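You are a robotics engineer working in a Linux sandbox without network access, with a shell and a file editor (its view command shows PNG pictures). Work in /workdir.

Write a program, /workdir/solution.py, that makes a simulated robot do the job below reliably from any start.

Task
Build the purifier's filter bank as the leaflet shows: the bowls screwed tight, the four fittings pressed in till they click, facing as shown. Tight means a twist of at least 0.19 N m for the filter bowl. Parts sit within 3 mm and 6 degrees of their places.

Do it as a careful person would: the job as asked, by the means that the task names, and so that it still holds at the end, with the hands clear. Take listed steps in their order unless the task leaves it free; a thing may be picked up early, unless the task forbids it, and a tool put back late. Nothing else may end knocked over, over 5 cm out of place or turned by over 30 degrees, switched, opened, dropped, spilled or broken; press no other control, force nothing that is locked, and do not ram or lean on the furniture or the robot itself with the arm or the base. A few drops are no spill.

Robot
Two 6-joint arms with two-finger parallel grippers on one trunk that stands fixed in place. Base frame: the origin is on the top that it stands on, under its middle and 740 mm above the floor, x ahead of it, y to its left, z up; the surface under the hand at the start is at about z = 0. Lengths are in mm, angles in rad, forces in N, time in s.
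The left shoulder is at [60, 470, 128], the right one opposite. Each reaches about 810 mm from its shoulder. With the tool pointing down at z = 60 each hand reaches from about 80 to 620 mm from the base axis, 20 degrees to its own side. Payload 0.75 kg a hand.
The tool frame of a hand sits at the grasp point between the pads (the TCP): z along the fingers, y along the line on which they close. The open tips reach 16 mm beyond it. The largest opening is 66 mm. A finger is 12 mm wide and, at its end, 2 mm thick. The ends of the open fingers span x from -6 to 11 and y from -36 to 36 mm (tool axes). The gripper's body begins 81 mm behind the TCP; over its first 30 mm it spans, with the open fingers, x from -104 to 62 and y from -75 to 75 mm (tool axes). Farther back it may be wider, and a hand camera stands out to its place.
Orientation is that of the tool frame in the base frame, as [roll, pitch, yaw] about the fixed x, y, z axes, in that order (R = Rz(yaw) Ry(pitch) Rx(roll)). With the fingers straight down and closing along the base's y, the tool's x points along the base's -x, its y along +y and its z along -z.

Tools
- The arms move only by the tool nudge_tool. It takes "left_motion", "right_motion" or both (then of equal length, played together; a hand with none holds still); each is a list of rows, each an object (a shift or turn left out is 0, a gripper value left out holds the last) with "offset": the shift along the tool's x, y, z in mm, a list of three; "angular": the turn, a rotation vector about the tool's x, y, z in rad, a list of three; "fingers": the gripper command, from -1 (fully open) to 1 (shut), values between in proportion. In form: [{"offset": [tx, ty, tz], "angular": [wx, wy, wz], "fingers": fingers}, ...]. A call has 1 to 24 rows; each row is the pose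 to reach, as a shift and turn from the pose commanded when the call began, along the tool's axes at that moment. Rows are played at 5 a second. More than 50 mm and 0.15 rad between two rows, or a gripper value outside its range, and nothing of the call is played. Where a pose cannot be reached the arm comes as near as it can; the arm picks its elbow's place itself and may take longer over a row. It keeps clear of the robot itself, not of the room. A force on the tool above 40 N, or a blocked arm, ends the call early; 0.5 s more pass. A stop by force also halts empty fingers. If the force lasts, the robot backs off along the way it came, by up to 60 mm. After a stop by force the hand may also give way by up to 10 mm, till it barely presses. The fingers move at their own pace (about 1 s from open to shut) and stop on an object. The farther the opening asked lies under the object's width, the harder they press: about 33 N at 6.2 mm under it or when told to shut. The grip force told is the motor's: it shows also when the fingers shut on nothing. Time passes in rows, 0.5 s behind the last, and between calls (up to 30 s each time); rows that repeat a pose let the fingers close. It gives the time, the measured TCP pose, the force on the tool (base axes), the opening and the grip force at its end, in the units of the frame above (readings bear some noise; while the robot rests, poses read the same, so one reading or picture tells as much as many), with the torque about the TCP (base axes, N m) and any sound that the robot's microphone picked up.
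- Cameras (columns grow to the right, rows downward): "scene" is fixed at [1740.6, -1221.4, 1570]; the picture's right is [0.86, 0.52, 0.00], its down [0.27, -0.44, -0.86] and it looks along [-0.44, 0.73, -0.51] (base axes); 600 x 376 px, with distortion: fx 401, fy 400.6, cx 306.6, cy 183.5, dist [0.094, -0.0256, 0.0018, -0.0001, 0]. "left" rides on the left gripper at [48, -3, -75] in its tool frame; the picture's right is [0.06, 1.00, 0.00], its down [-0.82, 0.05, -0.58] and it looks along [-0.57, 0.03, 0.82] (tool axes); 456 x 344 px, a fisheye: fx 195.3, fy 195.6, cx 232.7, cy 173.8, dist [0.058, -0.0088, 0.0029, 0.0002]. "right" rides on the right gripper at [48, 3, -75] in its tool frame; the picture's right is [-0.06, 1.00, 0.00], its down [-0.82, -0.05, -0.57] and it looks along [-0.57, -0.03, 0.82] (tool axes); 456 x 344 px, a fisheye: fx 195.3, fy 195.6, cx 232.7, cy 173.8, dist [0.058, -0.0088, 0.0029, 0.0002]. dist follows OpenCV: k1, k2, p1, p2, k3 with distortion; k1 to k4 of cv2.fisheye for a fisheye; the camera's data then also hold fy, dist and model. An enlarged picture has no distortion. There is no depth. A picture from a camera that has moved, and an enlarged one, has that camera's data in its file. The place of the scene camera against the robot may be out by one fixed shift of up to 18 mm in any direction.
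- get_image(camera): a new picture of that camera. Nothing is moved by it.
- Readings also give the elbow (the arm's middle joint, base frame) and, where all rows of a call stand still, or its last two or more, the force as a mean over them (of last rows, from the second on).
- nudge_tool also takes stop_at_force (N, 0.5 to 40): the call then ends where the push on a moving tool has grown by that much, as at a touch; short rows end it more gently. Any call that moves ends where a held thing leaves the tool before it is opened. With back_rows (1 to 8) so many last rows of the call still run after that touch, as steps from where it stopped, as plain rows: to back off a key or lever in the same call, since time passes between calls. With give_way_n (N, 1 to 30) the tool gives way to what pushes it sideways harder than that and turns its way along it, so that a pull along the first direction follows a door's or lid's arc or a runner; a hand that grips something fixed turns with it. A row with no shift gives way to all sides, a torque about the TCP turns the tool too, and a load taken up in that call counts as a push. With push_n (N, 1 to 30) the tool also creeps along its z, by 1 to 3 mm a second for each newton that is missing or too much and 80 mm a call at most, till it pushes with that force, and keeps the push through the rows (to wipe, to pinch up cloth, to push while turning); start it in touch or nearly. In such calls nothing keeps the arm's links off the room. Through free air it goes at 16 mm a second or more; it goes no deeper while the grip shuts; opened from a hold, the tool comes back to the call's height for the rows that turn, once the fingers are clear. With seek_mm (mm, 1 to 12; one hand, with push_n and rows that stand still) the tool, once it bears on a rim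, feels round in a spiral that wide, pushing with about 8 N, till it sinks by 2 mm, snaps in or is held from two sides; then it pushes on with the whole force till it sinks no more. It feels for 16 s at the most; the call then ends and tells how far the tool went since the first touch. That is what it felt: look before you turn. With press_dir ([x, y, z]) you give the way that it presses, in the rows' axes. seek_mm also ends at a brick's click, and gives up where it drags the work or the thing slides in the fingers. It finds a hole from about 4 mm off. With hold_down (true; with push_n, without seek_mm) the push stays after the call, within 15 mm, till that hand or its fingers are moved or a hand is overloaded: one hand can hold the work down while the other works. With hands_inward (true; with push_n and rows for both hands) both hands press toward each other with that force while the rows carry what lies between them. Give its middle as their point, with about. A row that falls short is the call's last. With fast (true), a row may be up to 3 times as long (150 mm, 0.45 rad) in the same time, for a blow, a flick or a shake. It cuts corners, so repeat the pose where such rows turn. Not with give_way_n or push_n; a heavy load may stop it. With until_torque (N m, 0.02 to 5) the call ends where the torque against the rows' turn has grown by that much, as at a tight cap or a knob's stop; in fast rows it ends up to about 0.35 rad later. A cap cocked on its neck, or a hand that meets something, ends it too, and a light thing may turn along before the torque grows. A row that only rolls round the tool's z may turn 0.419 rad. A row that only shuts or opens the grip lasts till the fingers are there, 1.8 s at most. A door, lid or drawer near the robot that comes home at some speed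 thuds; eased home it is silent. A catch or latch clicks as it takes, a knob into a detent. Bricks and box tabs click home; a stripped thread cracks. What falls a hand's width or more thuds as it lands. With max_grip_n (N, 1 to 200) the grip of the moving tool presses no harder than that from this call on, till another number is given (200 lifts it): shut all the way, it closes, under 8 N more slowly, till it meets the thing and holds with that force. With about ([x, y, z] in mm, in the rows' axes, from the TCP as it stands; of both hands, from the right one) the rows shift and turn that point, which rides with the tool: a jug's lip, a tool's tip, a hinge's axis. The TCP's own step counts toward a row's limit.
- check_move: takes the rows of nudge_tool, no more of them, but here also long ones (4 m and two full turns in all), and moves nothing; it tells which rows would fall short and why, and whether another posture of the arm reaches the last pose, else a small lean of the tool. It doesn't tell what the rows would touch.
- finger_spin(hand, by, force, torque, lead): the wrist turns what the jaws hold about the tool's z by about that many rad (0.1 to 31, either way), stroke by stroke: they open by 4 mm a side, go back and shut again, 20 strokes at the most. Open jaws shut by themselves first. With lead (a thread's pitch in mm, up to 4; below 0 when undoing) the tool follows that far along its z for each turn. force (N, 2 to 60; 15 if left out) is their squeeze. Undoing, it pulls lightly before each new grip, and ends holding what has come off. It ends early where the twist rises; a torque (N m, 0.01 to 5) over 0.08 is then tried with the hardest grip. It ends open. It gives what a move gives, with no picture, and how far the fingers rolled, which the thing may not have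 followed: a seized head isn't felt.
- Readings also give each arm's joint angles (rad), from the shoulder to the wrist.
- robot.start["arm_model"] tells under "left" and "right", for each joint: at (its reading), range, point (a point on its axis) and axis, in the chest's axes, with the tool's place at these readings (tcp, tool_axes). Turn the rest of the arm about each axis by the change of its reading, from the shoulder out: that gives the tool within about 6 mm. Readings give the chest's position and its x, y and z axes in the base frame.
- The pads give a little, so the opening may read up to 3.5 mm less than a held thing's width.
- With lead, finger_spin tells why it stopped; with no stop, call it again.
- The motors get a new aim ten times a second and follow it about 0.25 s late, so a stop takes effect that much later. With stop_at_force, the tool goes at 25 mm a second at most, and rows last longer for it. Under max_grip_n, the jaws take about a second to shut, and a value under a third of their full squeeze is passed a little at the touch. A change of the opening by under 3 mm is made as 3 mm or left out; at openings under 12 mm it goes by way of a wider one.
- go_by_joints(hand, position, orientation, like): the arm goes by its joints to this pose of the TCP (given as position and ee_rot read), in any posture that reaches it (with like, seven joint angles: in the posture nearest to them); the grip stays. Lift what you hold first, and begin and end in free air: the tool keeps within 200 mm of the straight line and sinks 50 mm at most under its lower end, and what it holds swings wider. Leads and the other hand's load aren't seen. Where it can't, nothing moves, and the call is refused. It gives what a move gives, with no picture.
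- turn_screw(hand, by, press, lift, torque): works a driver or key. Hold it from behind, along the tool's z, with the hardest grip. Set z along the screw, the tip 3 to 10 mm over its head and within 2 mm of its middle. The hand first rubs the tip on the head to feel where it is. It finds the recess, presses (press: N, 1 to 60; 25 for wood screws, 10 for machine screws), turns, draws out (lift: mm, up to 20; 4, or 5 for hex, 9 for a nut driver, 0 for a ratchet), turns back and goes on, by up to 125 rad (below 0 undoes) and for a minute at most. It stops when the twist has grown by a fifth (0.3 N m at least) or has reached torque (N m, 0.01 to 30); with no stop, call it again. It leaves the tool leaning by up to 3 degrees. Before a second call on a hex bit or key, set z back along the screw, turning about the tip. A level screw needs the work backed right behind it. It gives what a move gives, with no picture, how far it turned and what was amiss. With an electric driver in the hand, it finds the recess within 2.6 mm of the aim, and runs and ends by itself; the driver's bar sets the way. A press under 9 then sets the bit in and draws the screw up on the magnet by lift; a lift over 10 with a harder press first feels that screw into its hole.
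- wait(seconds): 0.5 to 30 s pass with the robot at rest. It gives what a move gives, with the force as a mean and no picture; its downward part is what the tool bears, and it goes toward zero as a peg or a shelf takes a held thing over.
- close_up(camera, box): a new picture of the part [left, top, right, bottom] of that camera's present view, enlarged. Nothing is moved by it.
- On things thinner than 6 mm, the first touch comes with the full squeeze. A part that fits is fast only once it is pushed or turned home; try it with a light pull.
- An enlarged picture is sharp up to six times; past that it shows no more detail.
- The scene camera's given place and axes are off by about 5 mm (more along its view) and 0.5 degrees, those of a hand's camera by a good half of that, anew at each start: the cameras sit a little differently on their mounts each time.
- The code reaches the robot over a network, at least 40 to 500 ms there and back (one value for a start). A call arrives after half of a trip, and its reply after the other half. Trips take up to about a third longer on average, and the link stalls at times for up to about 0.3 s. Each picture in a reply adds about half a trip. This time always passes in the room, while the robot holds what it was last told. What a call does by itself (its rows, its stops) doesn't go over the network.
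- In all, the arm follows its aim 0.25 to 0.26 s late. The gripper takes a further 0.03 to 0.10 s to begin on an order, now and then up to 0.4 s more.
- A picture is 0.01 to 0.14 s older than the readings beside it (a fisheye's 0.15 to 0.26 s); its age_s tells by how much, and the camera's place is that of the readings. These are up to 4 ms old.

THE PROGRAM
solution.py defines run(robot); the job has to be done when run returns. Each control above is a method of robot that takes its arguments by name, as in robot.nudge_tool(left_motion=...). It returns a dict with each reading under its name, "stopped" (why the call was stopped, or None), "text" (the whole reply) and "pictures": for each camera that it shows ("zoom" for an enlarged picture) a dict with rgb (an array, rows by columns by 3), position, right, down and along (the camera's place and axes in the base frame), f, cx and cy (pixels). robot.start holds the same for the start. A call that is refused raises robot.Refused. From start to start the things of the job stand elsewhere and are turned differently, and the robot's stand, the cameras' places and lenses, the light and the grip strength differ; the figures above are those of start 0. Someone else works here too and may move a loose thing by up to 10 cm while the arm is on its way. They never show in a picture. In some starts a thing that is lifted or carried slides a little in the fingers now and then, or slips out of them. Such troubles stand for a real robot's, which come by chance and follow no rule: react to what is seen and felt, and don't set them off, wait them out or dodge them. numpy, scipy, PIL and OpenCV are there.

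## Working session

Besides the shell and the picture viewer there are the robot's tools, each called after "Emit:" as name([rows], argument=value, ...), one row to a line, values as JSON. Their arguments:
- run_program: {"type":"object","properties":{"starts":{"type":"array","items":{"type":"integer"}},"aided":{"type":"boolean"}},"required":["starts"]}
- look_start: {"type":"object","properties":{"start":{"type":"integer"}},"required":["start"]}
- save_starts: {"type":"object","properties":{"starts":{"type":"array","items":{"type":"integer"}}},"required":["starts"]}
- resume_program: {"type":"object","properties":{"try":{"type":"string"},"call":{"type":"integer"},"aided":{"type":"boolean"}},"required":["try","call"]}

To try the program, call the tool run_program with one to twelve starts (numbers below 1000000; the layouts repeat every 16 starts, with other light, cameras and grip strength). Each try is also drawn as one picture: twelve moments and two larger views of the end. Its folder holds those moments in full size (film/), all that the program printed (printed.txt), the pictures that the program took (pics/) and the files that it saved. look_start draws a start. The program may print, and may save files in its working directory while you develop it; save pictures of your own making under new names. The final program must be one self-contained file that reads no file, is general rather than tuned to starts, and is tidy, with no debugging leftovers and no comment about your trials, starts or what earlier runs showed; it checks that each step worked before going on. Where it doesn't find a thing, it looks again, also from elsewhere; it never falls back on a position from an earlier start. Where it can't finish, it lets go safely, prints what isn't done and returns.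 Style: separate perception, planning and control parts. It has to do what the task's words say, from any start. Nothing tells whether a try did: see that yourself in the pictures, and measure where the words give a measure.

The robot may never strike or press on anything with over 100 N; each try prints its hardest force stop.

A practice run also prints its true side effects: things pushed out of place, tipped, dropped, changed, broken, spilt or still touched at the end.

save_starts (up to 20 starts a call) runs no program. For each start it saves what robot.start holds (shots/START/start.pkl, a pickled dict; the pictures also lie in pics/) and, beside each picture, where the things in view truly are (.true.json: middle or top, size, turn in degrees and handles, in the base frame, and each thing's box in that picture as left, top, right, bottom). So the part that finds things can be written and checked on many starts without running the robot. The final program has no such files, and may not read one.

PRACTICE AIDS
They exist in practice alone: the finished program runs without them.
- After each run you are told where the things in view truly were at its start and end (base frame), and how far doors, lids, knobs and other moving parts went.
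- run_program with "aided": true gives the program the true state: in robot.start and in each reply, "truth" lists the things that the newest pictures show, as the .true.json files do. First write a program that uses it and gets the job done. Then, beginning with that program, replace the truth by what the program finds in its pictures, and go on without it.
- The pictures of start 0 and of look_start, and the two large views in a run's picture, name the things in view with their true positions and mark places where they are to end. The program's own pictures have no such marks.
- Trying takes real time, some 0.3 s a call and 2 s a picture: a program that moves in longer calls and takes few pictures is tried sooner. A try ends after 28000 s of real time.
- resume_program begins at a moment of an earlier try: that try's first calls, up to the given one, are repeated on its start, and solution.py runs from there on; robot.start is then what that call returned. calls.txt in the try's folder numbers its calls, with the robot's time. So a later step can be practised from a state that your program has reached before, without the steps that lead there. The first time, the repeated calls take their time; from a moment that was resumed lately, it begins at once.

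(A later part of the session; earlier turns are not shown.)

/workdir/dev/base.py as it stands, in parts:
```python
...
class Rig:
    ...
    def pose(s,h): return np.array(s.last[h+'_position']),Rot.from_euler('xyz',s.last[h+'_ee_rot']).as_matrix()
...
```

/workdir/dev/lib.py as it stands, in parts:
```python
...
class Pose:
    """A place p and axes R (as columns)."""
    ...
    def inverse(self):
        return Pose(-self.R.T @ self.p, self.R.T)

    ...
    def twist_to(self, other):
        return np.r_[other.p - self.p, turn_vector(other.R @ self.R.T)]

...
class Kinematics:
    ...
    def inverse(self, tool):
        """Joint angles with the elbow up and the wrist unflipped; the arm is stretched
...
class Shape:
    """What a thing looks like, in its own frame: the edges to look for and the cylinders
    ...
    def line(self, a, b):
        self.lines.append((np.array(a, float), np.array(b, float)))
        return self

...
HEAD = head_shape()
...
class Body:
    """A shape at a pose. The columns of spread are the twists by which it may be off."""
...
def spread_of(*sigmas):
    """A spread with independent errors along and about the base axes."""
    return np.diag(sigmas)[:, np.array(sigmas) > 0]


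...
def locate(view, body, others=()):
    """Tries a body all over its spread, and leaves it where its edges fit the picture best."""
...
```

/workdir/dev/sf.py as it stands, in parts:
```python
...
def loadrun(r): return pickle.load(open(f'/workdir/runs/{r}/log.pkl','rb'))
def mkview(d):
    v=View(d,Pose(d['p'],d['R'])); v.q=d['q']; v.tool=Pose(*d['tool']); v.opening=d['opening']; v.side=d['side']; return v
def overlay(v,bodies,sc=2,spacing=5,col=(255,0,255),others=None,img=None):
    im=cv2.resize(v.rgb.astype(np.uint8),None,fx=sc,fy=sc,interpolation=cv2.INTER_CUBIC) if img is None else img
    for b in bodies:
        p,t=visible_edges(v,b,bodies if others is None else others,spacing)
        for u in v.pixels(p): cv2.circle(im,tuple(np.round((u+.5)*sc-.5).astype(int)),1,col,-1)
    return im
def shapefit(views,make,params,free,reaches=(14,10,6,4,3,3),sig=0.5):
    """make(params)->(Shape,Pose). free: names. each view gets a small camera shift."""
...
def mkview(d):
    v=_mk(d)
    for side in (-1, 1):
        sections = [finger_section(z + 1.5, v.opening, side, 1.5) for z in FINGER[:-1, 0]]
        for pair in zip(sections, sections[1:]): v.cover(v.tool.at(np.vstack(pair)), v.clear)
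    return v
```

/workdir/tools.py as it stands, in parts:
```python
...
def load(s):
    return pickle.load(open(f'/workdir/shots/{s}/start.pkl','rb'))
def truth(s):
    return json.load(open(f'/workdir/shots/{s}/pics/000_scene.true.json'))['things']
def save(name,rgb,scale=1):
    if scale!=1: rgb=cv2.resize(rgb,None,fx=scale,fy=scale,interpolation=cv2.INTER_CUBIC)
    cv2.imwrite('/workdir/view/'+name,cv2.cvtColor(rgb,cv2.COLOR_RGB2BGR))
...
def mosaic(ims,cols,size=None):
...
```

```bash
cd /workdir && sed -n '100,191p' dev/e6.py | cut -c1-260; sed -n '56,87p' runs/011_start14/out.txt | cut -c1-200;  sed -n '98,175p' runs/011_start4/out.txt | grep -v TRUTH | cut -c1-170
```

```text
def resync(arm):
    arm.commanded=arm.kinematics.forward(arm.q-arm.sag)
def seek(arm,F,w=5):
    d=arm.tool.R.T@-Z
    r=arm.link.call('nudge_tool',**{f'{arm.side}_motion':[{'offset':[0,0,0]}]*2},push_n=F,seek_mm=w,press_dir=d.tolist())
    resync(arm); say('seek time',r['time'])
def put2(arm,kind,hold,head,xy,z_entry,z_end,heading,others=(),high=150,yaw=None,F=10,tube=None,own=False,bias=(0,0)):
    def goal(h,hold,z):
        part=h@upright([*(xy+bias),z],yaw or 0)
        t=part@hold.inverse()
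        if yaw is None: t=t.turned_about(part.p,part.axis*wrap(heading-bearing(np.cross(t.R[:,1],Z))))
        return t
    now=arm.tool; part=now@hold
    arm.move(now.shifted(Z*20),speed=50,free=False)
    arm.move(now.shifted(Z*(high-part.p[2])),goal(head,hold,max(high,z_entry+20)),goal(head,hold,z_entry+12),rest=2,speed=200)
    hold,h,v=see(arm,kind,hold,head,np.array([*xy,30.]),others)
    if tube is not None:
        tb=Body(TUBE.shape,h@upright([*xy,25])); tb.spread=spread_about(tb.pose,tb.pose.p,.3,.3,1.,.015,.015,0)
        f=fit_body(v,tb,[Body(kind.shape,v.tool@hold)]+[o for o in others if o is not tube],(10,6,4,3)); d=h.local(tb.pose.at([0,0,96])); say('tube top',d-[*xy,0],f.count,round(f.share,2)); xy=d[:2]
    def rep(tag):
        p=h.inverse()@arm.tool@hold
        say(tag,'foot',p.p-[*xy,0],'tilt',p.axis[:2]*57,'F',arm.reading('wrist_force'),'op',arm.opening,'t',arm.link.readings['time'])
        return p.p[2]
    if own:
        for attempt in range(4):
            for dz in (6,3):
                arm.move(goal(h,hold,z_entry+dz),speed=40); rep('hover')
            arm.move(goal(h,hold,z_entry-5),speed=25,free=False)
            if rep('try')<z_entry-2.5: break
        arm.move(goal(h,hold,z_end),speed=60,free=False); rep('down')
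    else:
        for dz in (6,2):
            arm.move(goal(h,hold,z_entry+dz),speed=40); rep('hover')
        seek(arm,F); z=rep('sought')
        if z>z_end+3 and z<z_entry-3: seek(arm,F); rep('again')
    see(arm,kind,hold,h,np.array([*xy,30.]),others)
    return h,hold
def release2(arm,op,back=40):
    arm.grip(op,rows=2,max_grip_n=200); t=arm.tool
    arm.move(t.shifted(Z*back),speed=80,free=False)
@recorded
def run(robot):
    link=Link(robot); L=Arm(link,'left'); R=Arm(link,'right')
    hy=tr(robot.start,'filter head')[0]['centre'][1]; var={-38:0,-33:1,-28:2}[int(hy)]
    head=calib(link,L,R); off=(head.p-tr(robot.start,'filter head')[0]['centre'])*[1,1,0]
    P=lambda n,i,z=4: np.array([*tr(robot.start,n)[i]['centre'][:2],z])+off
    xy=np.array(SOCKETS[1]); flat=lambda h: upright(h.p*[1,1,0],h.yaw)
    hL=bearing(head.at([*xy,0])-L.kinematics.shoulder); hR=bearing(head.at([*xy,0])-R.kinematics.shoulder)
    def photo(arm,hd,name):
        arm.travel(tool_at(head.at([*xy,200]),hd,.5,0).shifted(-30*turn(Z*hd)[:,0]))
        arm.look(head.at([[x,y,z] for x in (-55,60) for y in (-70,70) for z in (24,130)]),5); show(link,arm.side,name)
    def home(arm,sg): arm.move(arm.tool.shifted(Z*max(0,200-arm.tool.p[2])),speed=200,free=False); arm.travel(Pose([350,sg*330,260],tool_axes(-sg*.4,0.2)))
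    seal=P('rubber seal',1); ex=unit(P('rubber seal',1)-P('core tube',1)); ey=np.cross(Z,ex)
    for kind,y,gz,port,yaw in ((OUTLET,-30,30,3,90*DEG),(STOPPER,-82,24,2,None)):
        hold=pick(L,kind,seal+ex*85+ey*y+Z*2,gz,9 if yaw else 10,.25 if yaw else .45,heading=bearing(ex)-90*DEG if yaw else -60*DEG,yaw=bearing(ex)+90*DEG)
        h,hold=put2(L,kind,hold,head,np.array(PORTS[port]),38,26,-70*DEG,high=110,yaw=yaw,F=(25,20,30)[var],bias=(0,0) if yaw else (1.5,1.5)); release2(L,30); head=flat(h)
        L.look(head.at([[46+x,PORTS[port][1]+y,z] for x in (-15,15) for y in (-25,25) for z in (24,70)]),5); show(link,'left','o'); home(L,1)
    hold=pick(L,TUBE,P('core tube',0),84,3,.4)
    h,hold=put2(L,TUBE,hold,head,xy,47,25,hL,high=125,F=8,bias=(0,2.5)); release2(L,32); head=flat(h); photo(L,hL,'tube')
    tube=Body(TUBE.shape,head@upright([*xy,25]))
    hold=pick(L,SEAL,P('rubber seal',0),5.5,12,.4,force=(2,3,5)[var])
    h,hold=put2(L,SEAL,hold,head,xy,121,62,hL,[tube],high=140,tube=tube,own=True); release2(L,46,80); head=flat(h); photo(L,hL,'seal')
    home(L,1)
    hold=pick(R,CARBON,P('carbon cartridge',0),66,3,.4)
    h,hold=put2(R,CARBON,hold,head,xy,121,34,hR,[tube],high=135,F=8,tube=tube,own=var==2); release2(R,52,50); head=flat(h); photo(R,hR,'cartridge')
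    cart=Body(CARBON.shape,head@upright([*xy,34]))
    hold=pick(R,CAP,P('end cap',2),7.5,11,.4)
    h,hold=put2(R,CAP,hold,head,xy,121,113,hR,[tube,cart],high=150,tube=tube,F=(8,12,20)[var]); release2(R,48); head=flat(h); photo(R,hR,'cap')
    hold=pick(R,BOWL,P('filter bowl',2),98,6,.35)
    h,hold=put2(R,BOWL,hold,head,xy,128,50,hR,[tube,cart],high=140,own=True)
    hold,h,v=see(R,BOWL,hold,h,np.array([*xy,30.]),[cart])
    def rep(tag):
        p=h.inverse()@R.tool@hold
        say(tag,'foot',p.p-[*xy,0],'tilt',p.axis[:2]*57,'yaw',round(p.yaw/DEG),'F',R.reading('wrist_force'),R.reading('ft_torque'),'op',R.opening); return p
    def goal(z,hd):
        part=h@upright([*xy,z]); t=part@hold.inverse()
        return t.turned_about(part.p,part.axis*wrap(hd-bearing(np.cross(t.R[:,1],Z))))
    for z in (43,28): R.move(goal(z,hR),speed=30,free=z>42); rep('in')
    W=.95; tight=0
    for stroke in range(11):
        z=rep('start').p[2]
        hs=np.linspace(hR+(W if stroke else 0),hR-W,7 if stroke>5 else 2)
        for a,b in zip(hs,hs[1:]):
            R.move(*[goal(z-3,c) for c in np.linspace(a,b,int(abs(a-b)/.12)+2)[1:]],speed=200,free=False); z=rep('turn').p[2]
            if abs(R.reading('ft_torque')[2])>.3: tight+=1
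            if tight>2: break
        else:
            R.move(goal(z,b),free=False); R.grip(66,rows=1); show(link,'right','filter')
            R.move(*[goal(z,a) for a in np.linspace(b,hR+W,16)],speed=200); R.move(goal(z,hR+W)); R.grip(0,rows=2)
            continue
        break
    release2(R,66,50); photo(R,hR,'l'); home(R,-1)
[92] gripped 44.7 3.3 [ 2.59 -0.83  4.67]
[95] in hand [-0.75  0.86  2.05 -0.63 -1.36  0.6 ] 76 0.2 head [-1.07  0.51  0.28 -0.02 -0.01  0.58] 221 0.26
[95] tube top [  0.23  -0.09 120.66] 61 0.44
[96] hover foot [ -1.46   0.25 124.21] tilt [ 0.07 -0.53] F [-2.3, 2.6, -3.2] op 0.0 t 183.4
[97] hover foot [ -0.35  -0.62 123.25] tilt [-0.17 -0.08] F [5.4, -8.4, 1.1] op 0.0 t 184.4
[98] try foot [ -0.    -1.01 116.01] tilt [0.   0.24] F [1.7, -2.0, 3.6] op 0.0 t 185.7
[99] down foot [ 10.63 -12.26 111.31] tilt [-3.36  5.66] F [7.9, -8.9, 29.7] op 0.0 t 187.5
[100] in hand [ 0.39 -0.29 -2.1   0.3   2.64 -0.29] 55 0.18 head [ 0.61  0.93  0.49 -0.02  0.01 -0.05] 227 0.27
[103] TEXT ['heard: thud']
[105] TRUTH []
[109] carbon cartridge seen [ 467.09 -419.31    5.29] 0.0 149 0.72
[114] at grasp [ 0.42 -0.96  2.36]
[115] gripped 37.1 33.0 [ 0.12 -0.45  2.55]
[118] in hand [-0.78 -0.34  1.14 -0.02 -0.5  -0.03] 93 0.78 head [ 0.26 -0.89  0.1   0.   -0.01  0.02] 181 0.24
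[118] tube top [  0.18  -0.17 121.01] 31 0.26
[119] hover foot [ -0.42  -0.49 128.3 ] tilt [ 0.45 -0.  ] F [1.1, 1.7, -0.9] op 36.8 t 217.2
[120] hover foot [  1.03   0.75 126.09] tilt [-0.09 -0.06] F [3.4, 4.8, 1.6] op 36.8 t 218.2
[121] try foot [  1.09  -0.17 115.51] tilt [-0.18  0.17] F [4.9, 6.0, 1.2] op 36.8 t 219.6
[122] down foot [ 5.61  6.44 46.19] tilt [-1.37 -1.37] F [3.3, 4.0, 14.9] op 36.5 t 221.9
[123] in hand [ 1.92  0.99 -1.72 -0.64  0.74  0.66] 107 0.45 head [ 0.45 -0.25  0.38  0.01 -0.    1.31] 191 0.21
[128] TRUTH [('carbon cartridge', [439.0, 21.0, 49.0], -9.0, 99, [20.0, 78.0])]
[130] end cap seen [ 548.01 -259.74    3.88] 0.0 243 0.91
[133] at grasp [-0.23  0.63  0.04]
[134] gripped 32.9 33.2 [ 0.28  1.24 -0.37]
[137] in hand [-0.78 -0.42  0.27  0.17 -0.36 -0.09] 92 0.9 head [-0.51  0.82  0.78  0.07  0.01  0.62] 220 0.2
[137] tube top [  1.13  -0.06 121.25] 9 0.44
[138] hover foot [ -0.04  -0.45 125.27] tilt [0.07 0.2 ] F [-1.2, -2.3, 0.9] op 32.9 t 242.5
[139] hover foot [ -0.84   0.82 124.85] tilt [ 0.15 -0.11] F [2.0, 3.1, 2.0] op 32.9 t 243.5
[140] seek time 256.2
[140] sought foot [ 0.44  2.15 51.55] tilt [-0.48 -0.69] F [0.6, -0.4, 1.9] op 32.9 t 256.2
[141] in hand [-0.02 -0.07  0.09  0.1   0.13 -0.08] 139 0.76 head [ 0.03 -0.03 -0.26  0.    0.01  0.  ] 130 0.12
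[146] TRUTH [('end cap', [386.0, -23.0, 47.0], 121.0, 19, [34.0, 60.0])]
[154] filter bowl seen [ 385.48 -256.01    5.06] 0.0 180 0.63
[157] at grasp [-0.73 -0.74  0.49]
[158] gripped 52.9 32.9 [-0.54 -0.73  0.28]
[161] in hand [-0.31  0.17 -0.9   0.   -0.49 -0.  ] 131 0.58 head [ 0.22 -0.12 -0.17  0.    0.   -0.09] 106 0.92
[162] hover foot [ -0.24   0.47 123.45] tilt [0.55 0.81] F [-4.2, -5.5, -4.3] op 52.9 t 327.4
[163] hover foot [  0.67  -0.37 129.68] tilt [-0.01  0.21] F [5.1, 5.3, 0.6] op 52.9 t 328.6
[164] try foot [  0.46  -0.58 122.88] tilt [-0.11  0.07] F [5.7, 6.4, 2.8] op 52.9 t 330.1
[165] down foot [-1.44 -0.25 50.17] tilt [ 0.03 -0.3 ] F [0.8, 1.3, 0.6] op 52.9 t 332.7
[166] in hand [-0.18 -0.04  0.16  0.04 -0.31 -0.03] 153 0.53 head [-0.42  0.03  0.03  0.02  0.03  0.12] 121 0.89
[167] in hand [-0.07 -0.03  0.01  0.01  0.01 -0.01] 154 0.56 head [-0.36 -0.02 -0.03  0.02  0.03  0.13] 121 0.85
[168] in foot [-0.97  0.25 42.61] tilt [-0.12 -0.33] yaw 27 F [0.8, 0.7, 1.1] [-0.1, 0.09, -0.02] op 52.9
[169] in foot [ 0.78  2.32 35.02] tilt [-0.24 -0.73] yaw 27 F [-2.1, -1.8, 12.7] [-0.22, 0.16, 0.03] op 52.9
[169] start foot [ 0.78  2.32 35.02] tilt [-0.24 -0.73] yaw 27 F [-2.1, -1.8, 12.7] [-0.22, 0.16, 0.03] op 52.9
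[170] turn foot [ 0.95  2.05 34.66] tilt [-0.55 -0.36] yaw -27 F [-2.8, -4.0, 1.4] [-0.11, -0.08, 0.1] op 52.9
[176] start foot [-0.02 -0.17 34.08] tilt [0.3  0.03] yaw 82 F [-3.5, -4.3, 1.3] [-0.17, -0.01, -0.04] op 52.7
[177] turn foot [-0.55  1.66 33.2 ] tilt [-0.04 -0.27] yaw -26 F [-4.3, -6.0, 0.6] [0.03, -0.25, 0.06] op 52.5
[183] start foot [ 0.48 -0.06 33.21] tilt [-0.04  0.01] yaw 82 F [-4.0, -5.0, 0.7] [-0.03, 0.0, -0.03] op 52.1
[184] turn foot [-0.42  2.31 32.39] tilt [ 0.13 -0.32] yaw -27 F [-2.8, -5.7, -0.3] [0.25, -0.15, 0.12] op 52.1
[190] start foot [ 0.17 -0.25 32.69] tilt [ 0.04 -0.01] yaw 82 F [-0.8, -0.3, 0.6] [-0.02, 0.08, -0.01] op 53.1
[191] turn foot [-0.96  2.3  31.79] tilt [-0.02 -0.36] yaw -26 F [-2.0, -2.7, 0.1] [-0.31, -0.16, 0.11] op 53.1
[197] start foot [-0.1   0.28 31.57] tilt [0.35 0.05] yaw 82 F [-2.3, -2.3, 1.5] [-0.07, -0.03, -0.01] op 52.3
[198] turn foot [-0.51  2.9  30.51] tilt [-0.15 -0.39] yaw -27 F [-2.7, -4.1, -0.6] [0.19, -0.05, 0.09] op 51.9
[204] start foot [ 0.21  0.18 30.71] tilt [-0.1   0.18] yaw 82 F [-4.2, -3.5, 0.9] [-0.02, -0.28, -0.01] op 52.5
[205] turn foot [-0.92  2.26 29.87] tilt [ 0.25 -0.42] yaw -27 F [-3.1, -4.6, 0.7] [0.29, -0.19, 0.05] op 52.5
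[211] start foot [ 1.41  0.28 30.01] tilt [-0.09 -0.01] yaw 82 F [6.0, 4.4, 0.9] [-0.31, 0.36, 0.13] op 52.9
[212] turn foot [ 0.8   0.71 29.92] tilt [-0.04 -0.24] yaw 64 F [5.3, 3.1, 2.1] [-0.25, 0.29, 0.08] op 52.9
[213] turn foot [ 0.37  1.14 29.88] tilt [-0.06 -0.4 ] yaw 46 F [4.1, 3.3, 2.3] [-0.19, 0.17, 0.09] op 52.9
[214] turn foot [ 0.43  1.73 29.91] tilt [-0.21 -0.6 ] yaw 28 F [5.1, 6.5, 0.0] [-0.18, 0.11, 0.05] op 52.9
[215] turn foot [-1.06 -0.21 29.55] tilt [-0.06 -0.07] yaw 10 F [-4.6, -6.2, -0.6] [-0.09, -0.13, 0.04] op 52.9
[216] turn foot [-1.18  0.22 29.46] tilt [-0.09 -0.15] yaw -8 F [-4.0, -4.8, -0.4] [-0.12, -0.24, 0.1] op 52.9
[217] turn foot [-1.12  0.59 29.01] tilt [-0.2  -0.28] yaw -26 F [-3.1, -4.5, 0.7] [-0.16, -0.15, 0.07] op 52.9
[223] start foot [-0.13  0.76 30.3 ] tilt [-0.04 -0.11] yaw 82 F [0.1, -0.1, 0.3] [-0.1, 0.24, 0.03] op 51.4
[224] turn foot [ 0.25  1.99 29.84] tilt [-0.14 -0.55] yaw 63 F [6.3, 6.6, 2.1] [-0.23, 0.48, 0.09] op 51.4
[225] turn foot [ 0.47  2.15 29.8 ] tilt [-0.28 -0.64] yaw 46 F [5.2, 6.7, 1.3] [-0.29, 0.17, 0.12] op 51.4
[226] turn foot [ 0.67  1.57 29.81] tilt [-0.34 -0.51] yaw 28 F [5.0, 8.2, -0.2] [-0.1, -0.13, 0.04] op 51.4
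[227] turn foot [ 1.04  1.41 29.6 ] tilt [-0.58 -0.51] yaw 10 F [-2.5, -3.0, 1.7] [-0.33, -0.05, 0.07] op 51.4
[228] turn foot [ 1.21  0.96 29.41] tilt [-0.62 -0.37] yaw -8 F [-1.7, -2.4, 1.3] [-0.37, 0.01, 0.08] op 51.4
[229] turn foot [ 0.9   0.45 29.23] tilt [-0.33 -0.12] yaw -26 F [-2.1, -3.8, 1.4] [-0.19, -0.13, 0.09] op 51.4
[235] start foot [ 0.05  0.43 29.21] tilt [-0.18 -0.04] yaw 82 F [-5.8, -4.8, -0.3] [0.21, -0.37, -0.1] op 52.9
[236] turn foot [ 0.31  1.96 29.11] tilt [-0.03 -0.35] yaw 64 F [4.7, 4.1, 1.6] [-0.23, 0.08, 0.08] op 52.9
[237] turn foot [ 0.72  1.91 28.98] tilt [-0.16 -0.37] yaw 46 F [4.9, 5.1, 1.5] [-0.21, -0.09, 0.06] op 52.9
[238] turn foot [ 1.01  1.75 28.9 ] tilt [-0.23 -0.24] yaw 28 F [5.0, 6.0, 0.4] [-0.03, -0.13, 0.04] op 52.9
[239] turn foot [ 0.92  1.23 28.65] tilt [-0.21 -0.06] yaw 10 F [-1.6, -3.4, -0.4] [0.15, -0.18, 0.26] op 52.9
[240] turn foot [-1.59  1.61 28.65] tilt [-0.07  0.11] yaw -7 F [-3.8, -4.8, 1.4] [0.38, 0.08, 0.64] op 52.9
[241] turn foot [-2.01  1.23 28.67] tilt [0.17 0.22] yaw -25 F [-3.9, -5.2, 1.2] [0.21, 0.06, 0.61] op 52.9
[247] start foot [ 0.04  1.04 29.81] tilt [-0.1  -0.14] yaw 82 F [1.5, 2.5, 0.4] [0.03, -0.05, 0.02] op 52.5
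[248] turn foot [ 1.57  1.02 29.59] tilt [-0.35 -0.52] yaw 65 F [7.1, 4.9, 3.1] [-0.19, 0.76, 0.69] op 51.4
[255] real time 1100 cpu 5 pictures 41
```

```bash
cd /workdir && cat > dev/t27.py <<'EOF'
from sf import *
d=loadrun('012_start3'); T,hp,hR=pickle.load(open('/workdir/runs/012_start3/truth.pkl','rb')); H=Pose(hp,hR)
ims=[];vs=[]
for k in (1,2,5,7,8,11):
    v=mkview(d['views'][k]); b=Body(HEAD,H,spread_of(10,10,5,.04,.04,.04)); f=locate(v,b); print(k,f.share,H.twist_to(b.pose))
    v.pose=b.pose.inverse()@v.pose; vs.append(v)
def make(p):
    s=Shape()
    s.line((p['xo'],-140,47),(p['xo'],140,47)).line((p['xi'],-140,47),(p['xi'],140,47))
    return s,Pose()
par=shapefit(vs,make,dict(xo=-66,xi=-63),['xo','xi'],(8,6,4,3),sig=.1)
for v in vs[:6]:
    s,p=make(par); s.line((-66,150,0),(66,150,0)).line((-66,-150,0),(66,-150,0)).line((-66,150,0),(-66,150,47)).line((-66,-150,0),(-66,-150,47))
    ims.append(overlay(v,[Body(s,p)],1.35,9))
save('a.png',mosaic(ims,3))
EOF
cd dev; python3 t27.py
```

```text
1 0.7921686746987951 [-1.93 -2.33  0.84  0.01  0.   -0.02]
2 0.7908309455587392 [-1.22 -4.37  0.26  0.   -0.01 -0.01]
5 0.8414239482200647 [-2.82 -2.42  0.33 -0.    0.   -0.  ]
7 0.7689969604863222 [ 1.19  0.92  0.24  0.   -0.01  0.  ]
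8 0.7592067988668555 [ 3.5  -0.72  1.02 -0.   -0.    0.  ]
11 0.7719869706840391 [ 0.19 -0.21  0.36  0.   -0.    0.  ]
xo=-68.80(0.06) xi=-66.01(0.07) share 0.74 off [ 0.09  0.    0.05 -0.   -0.   -0.   -0.18 -0.   -0.05 -0.03 -0.   -0.02  0.08  0.    0.04  0.04  0.    0.  ]
```

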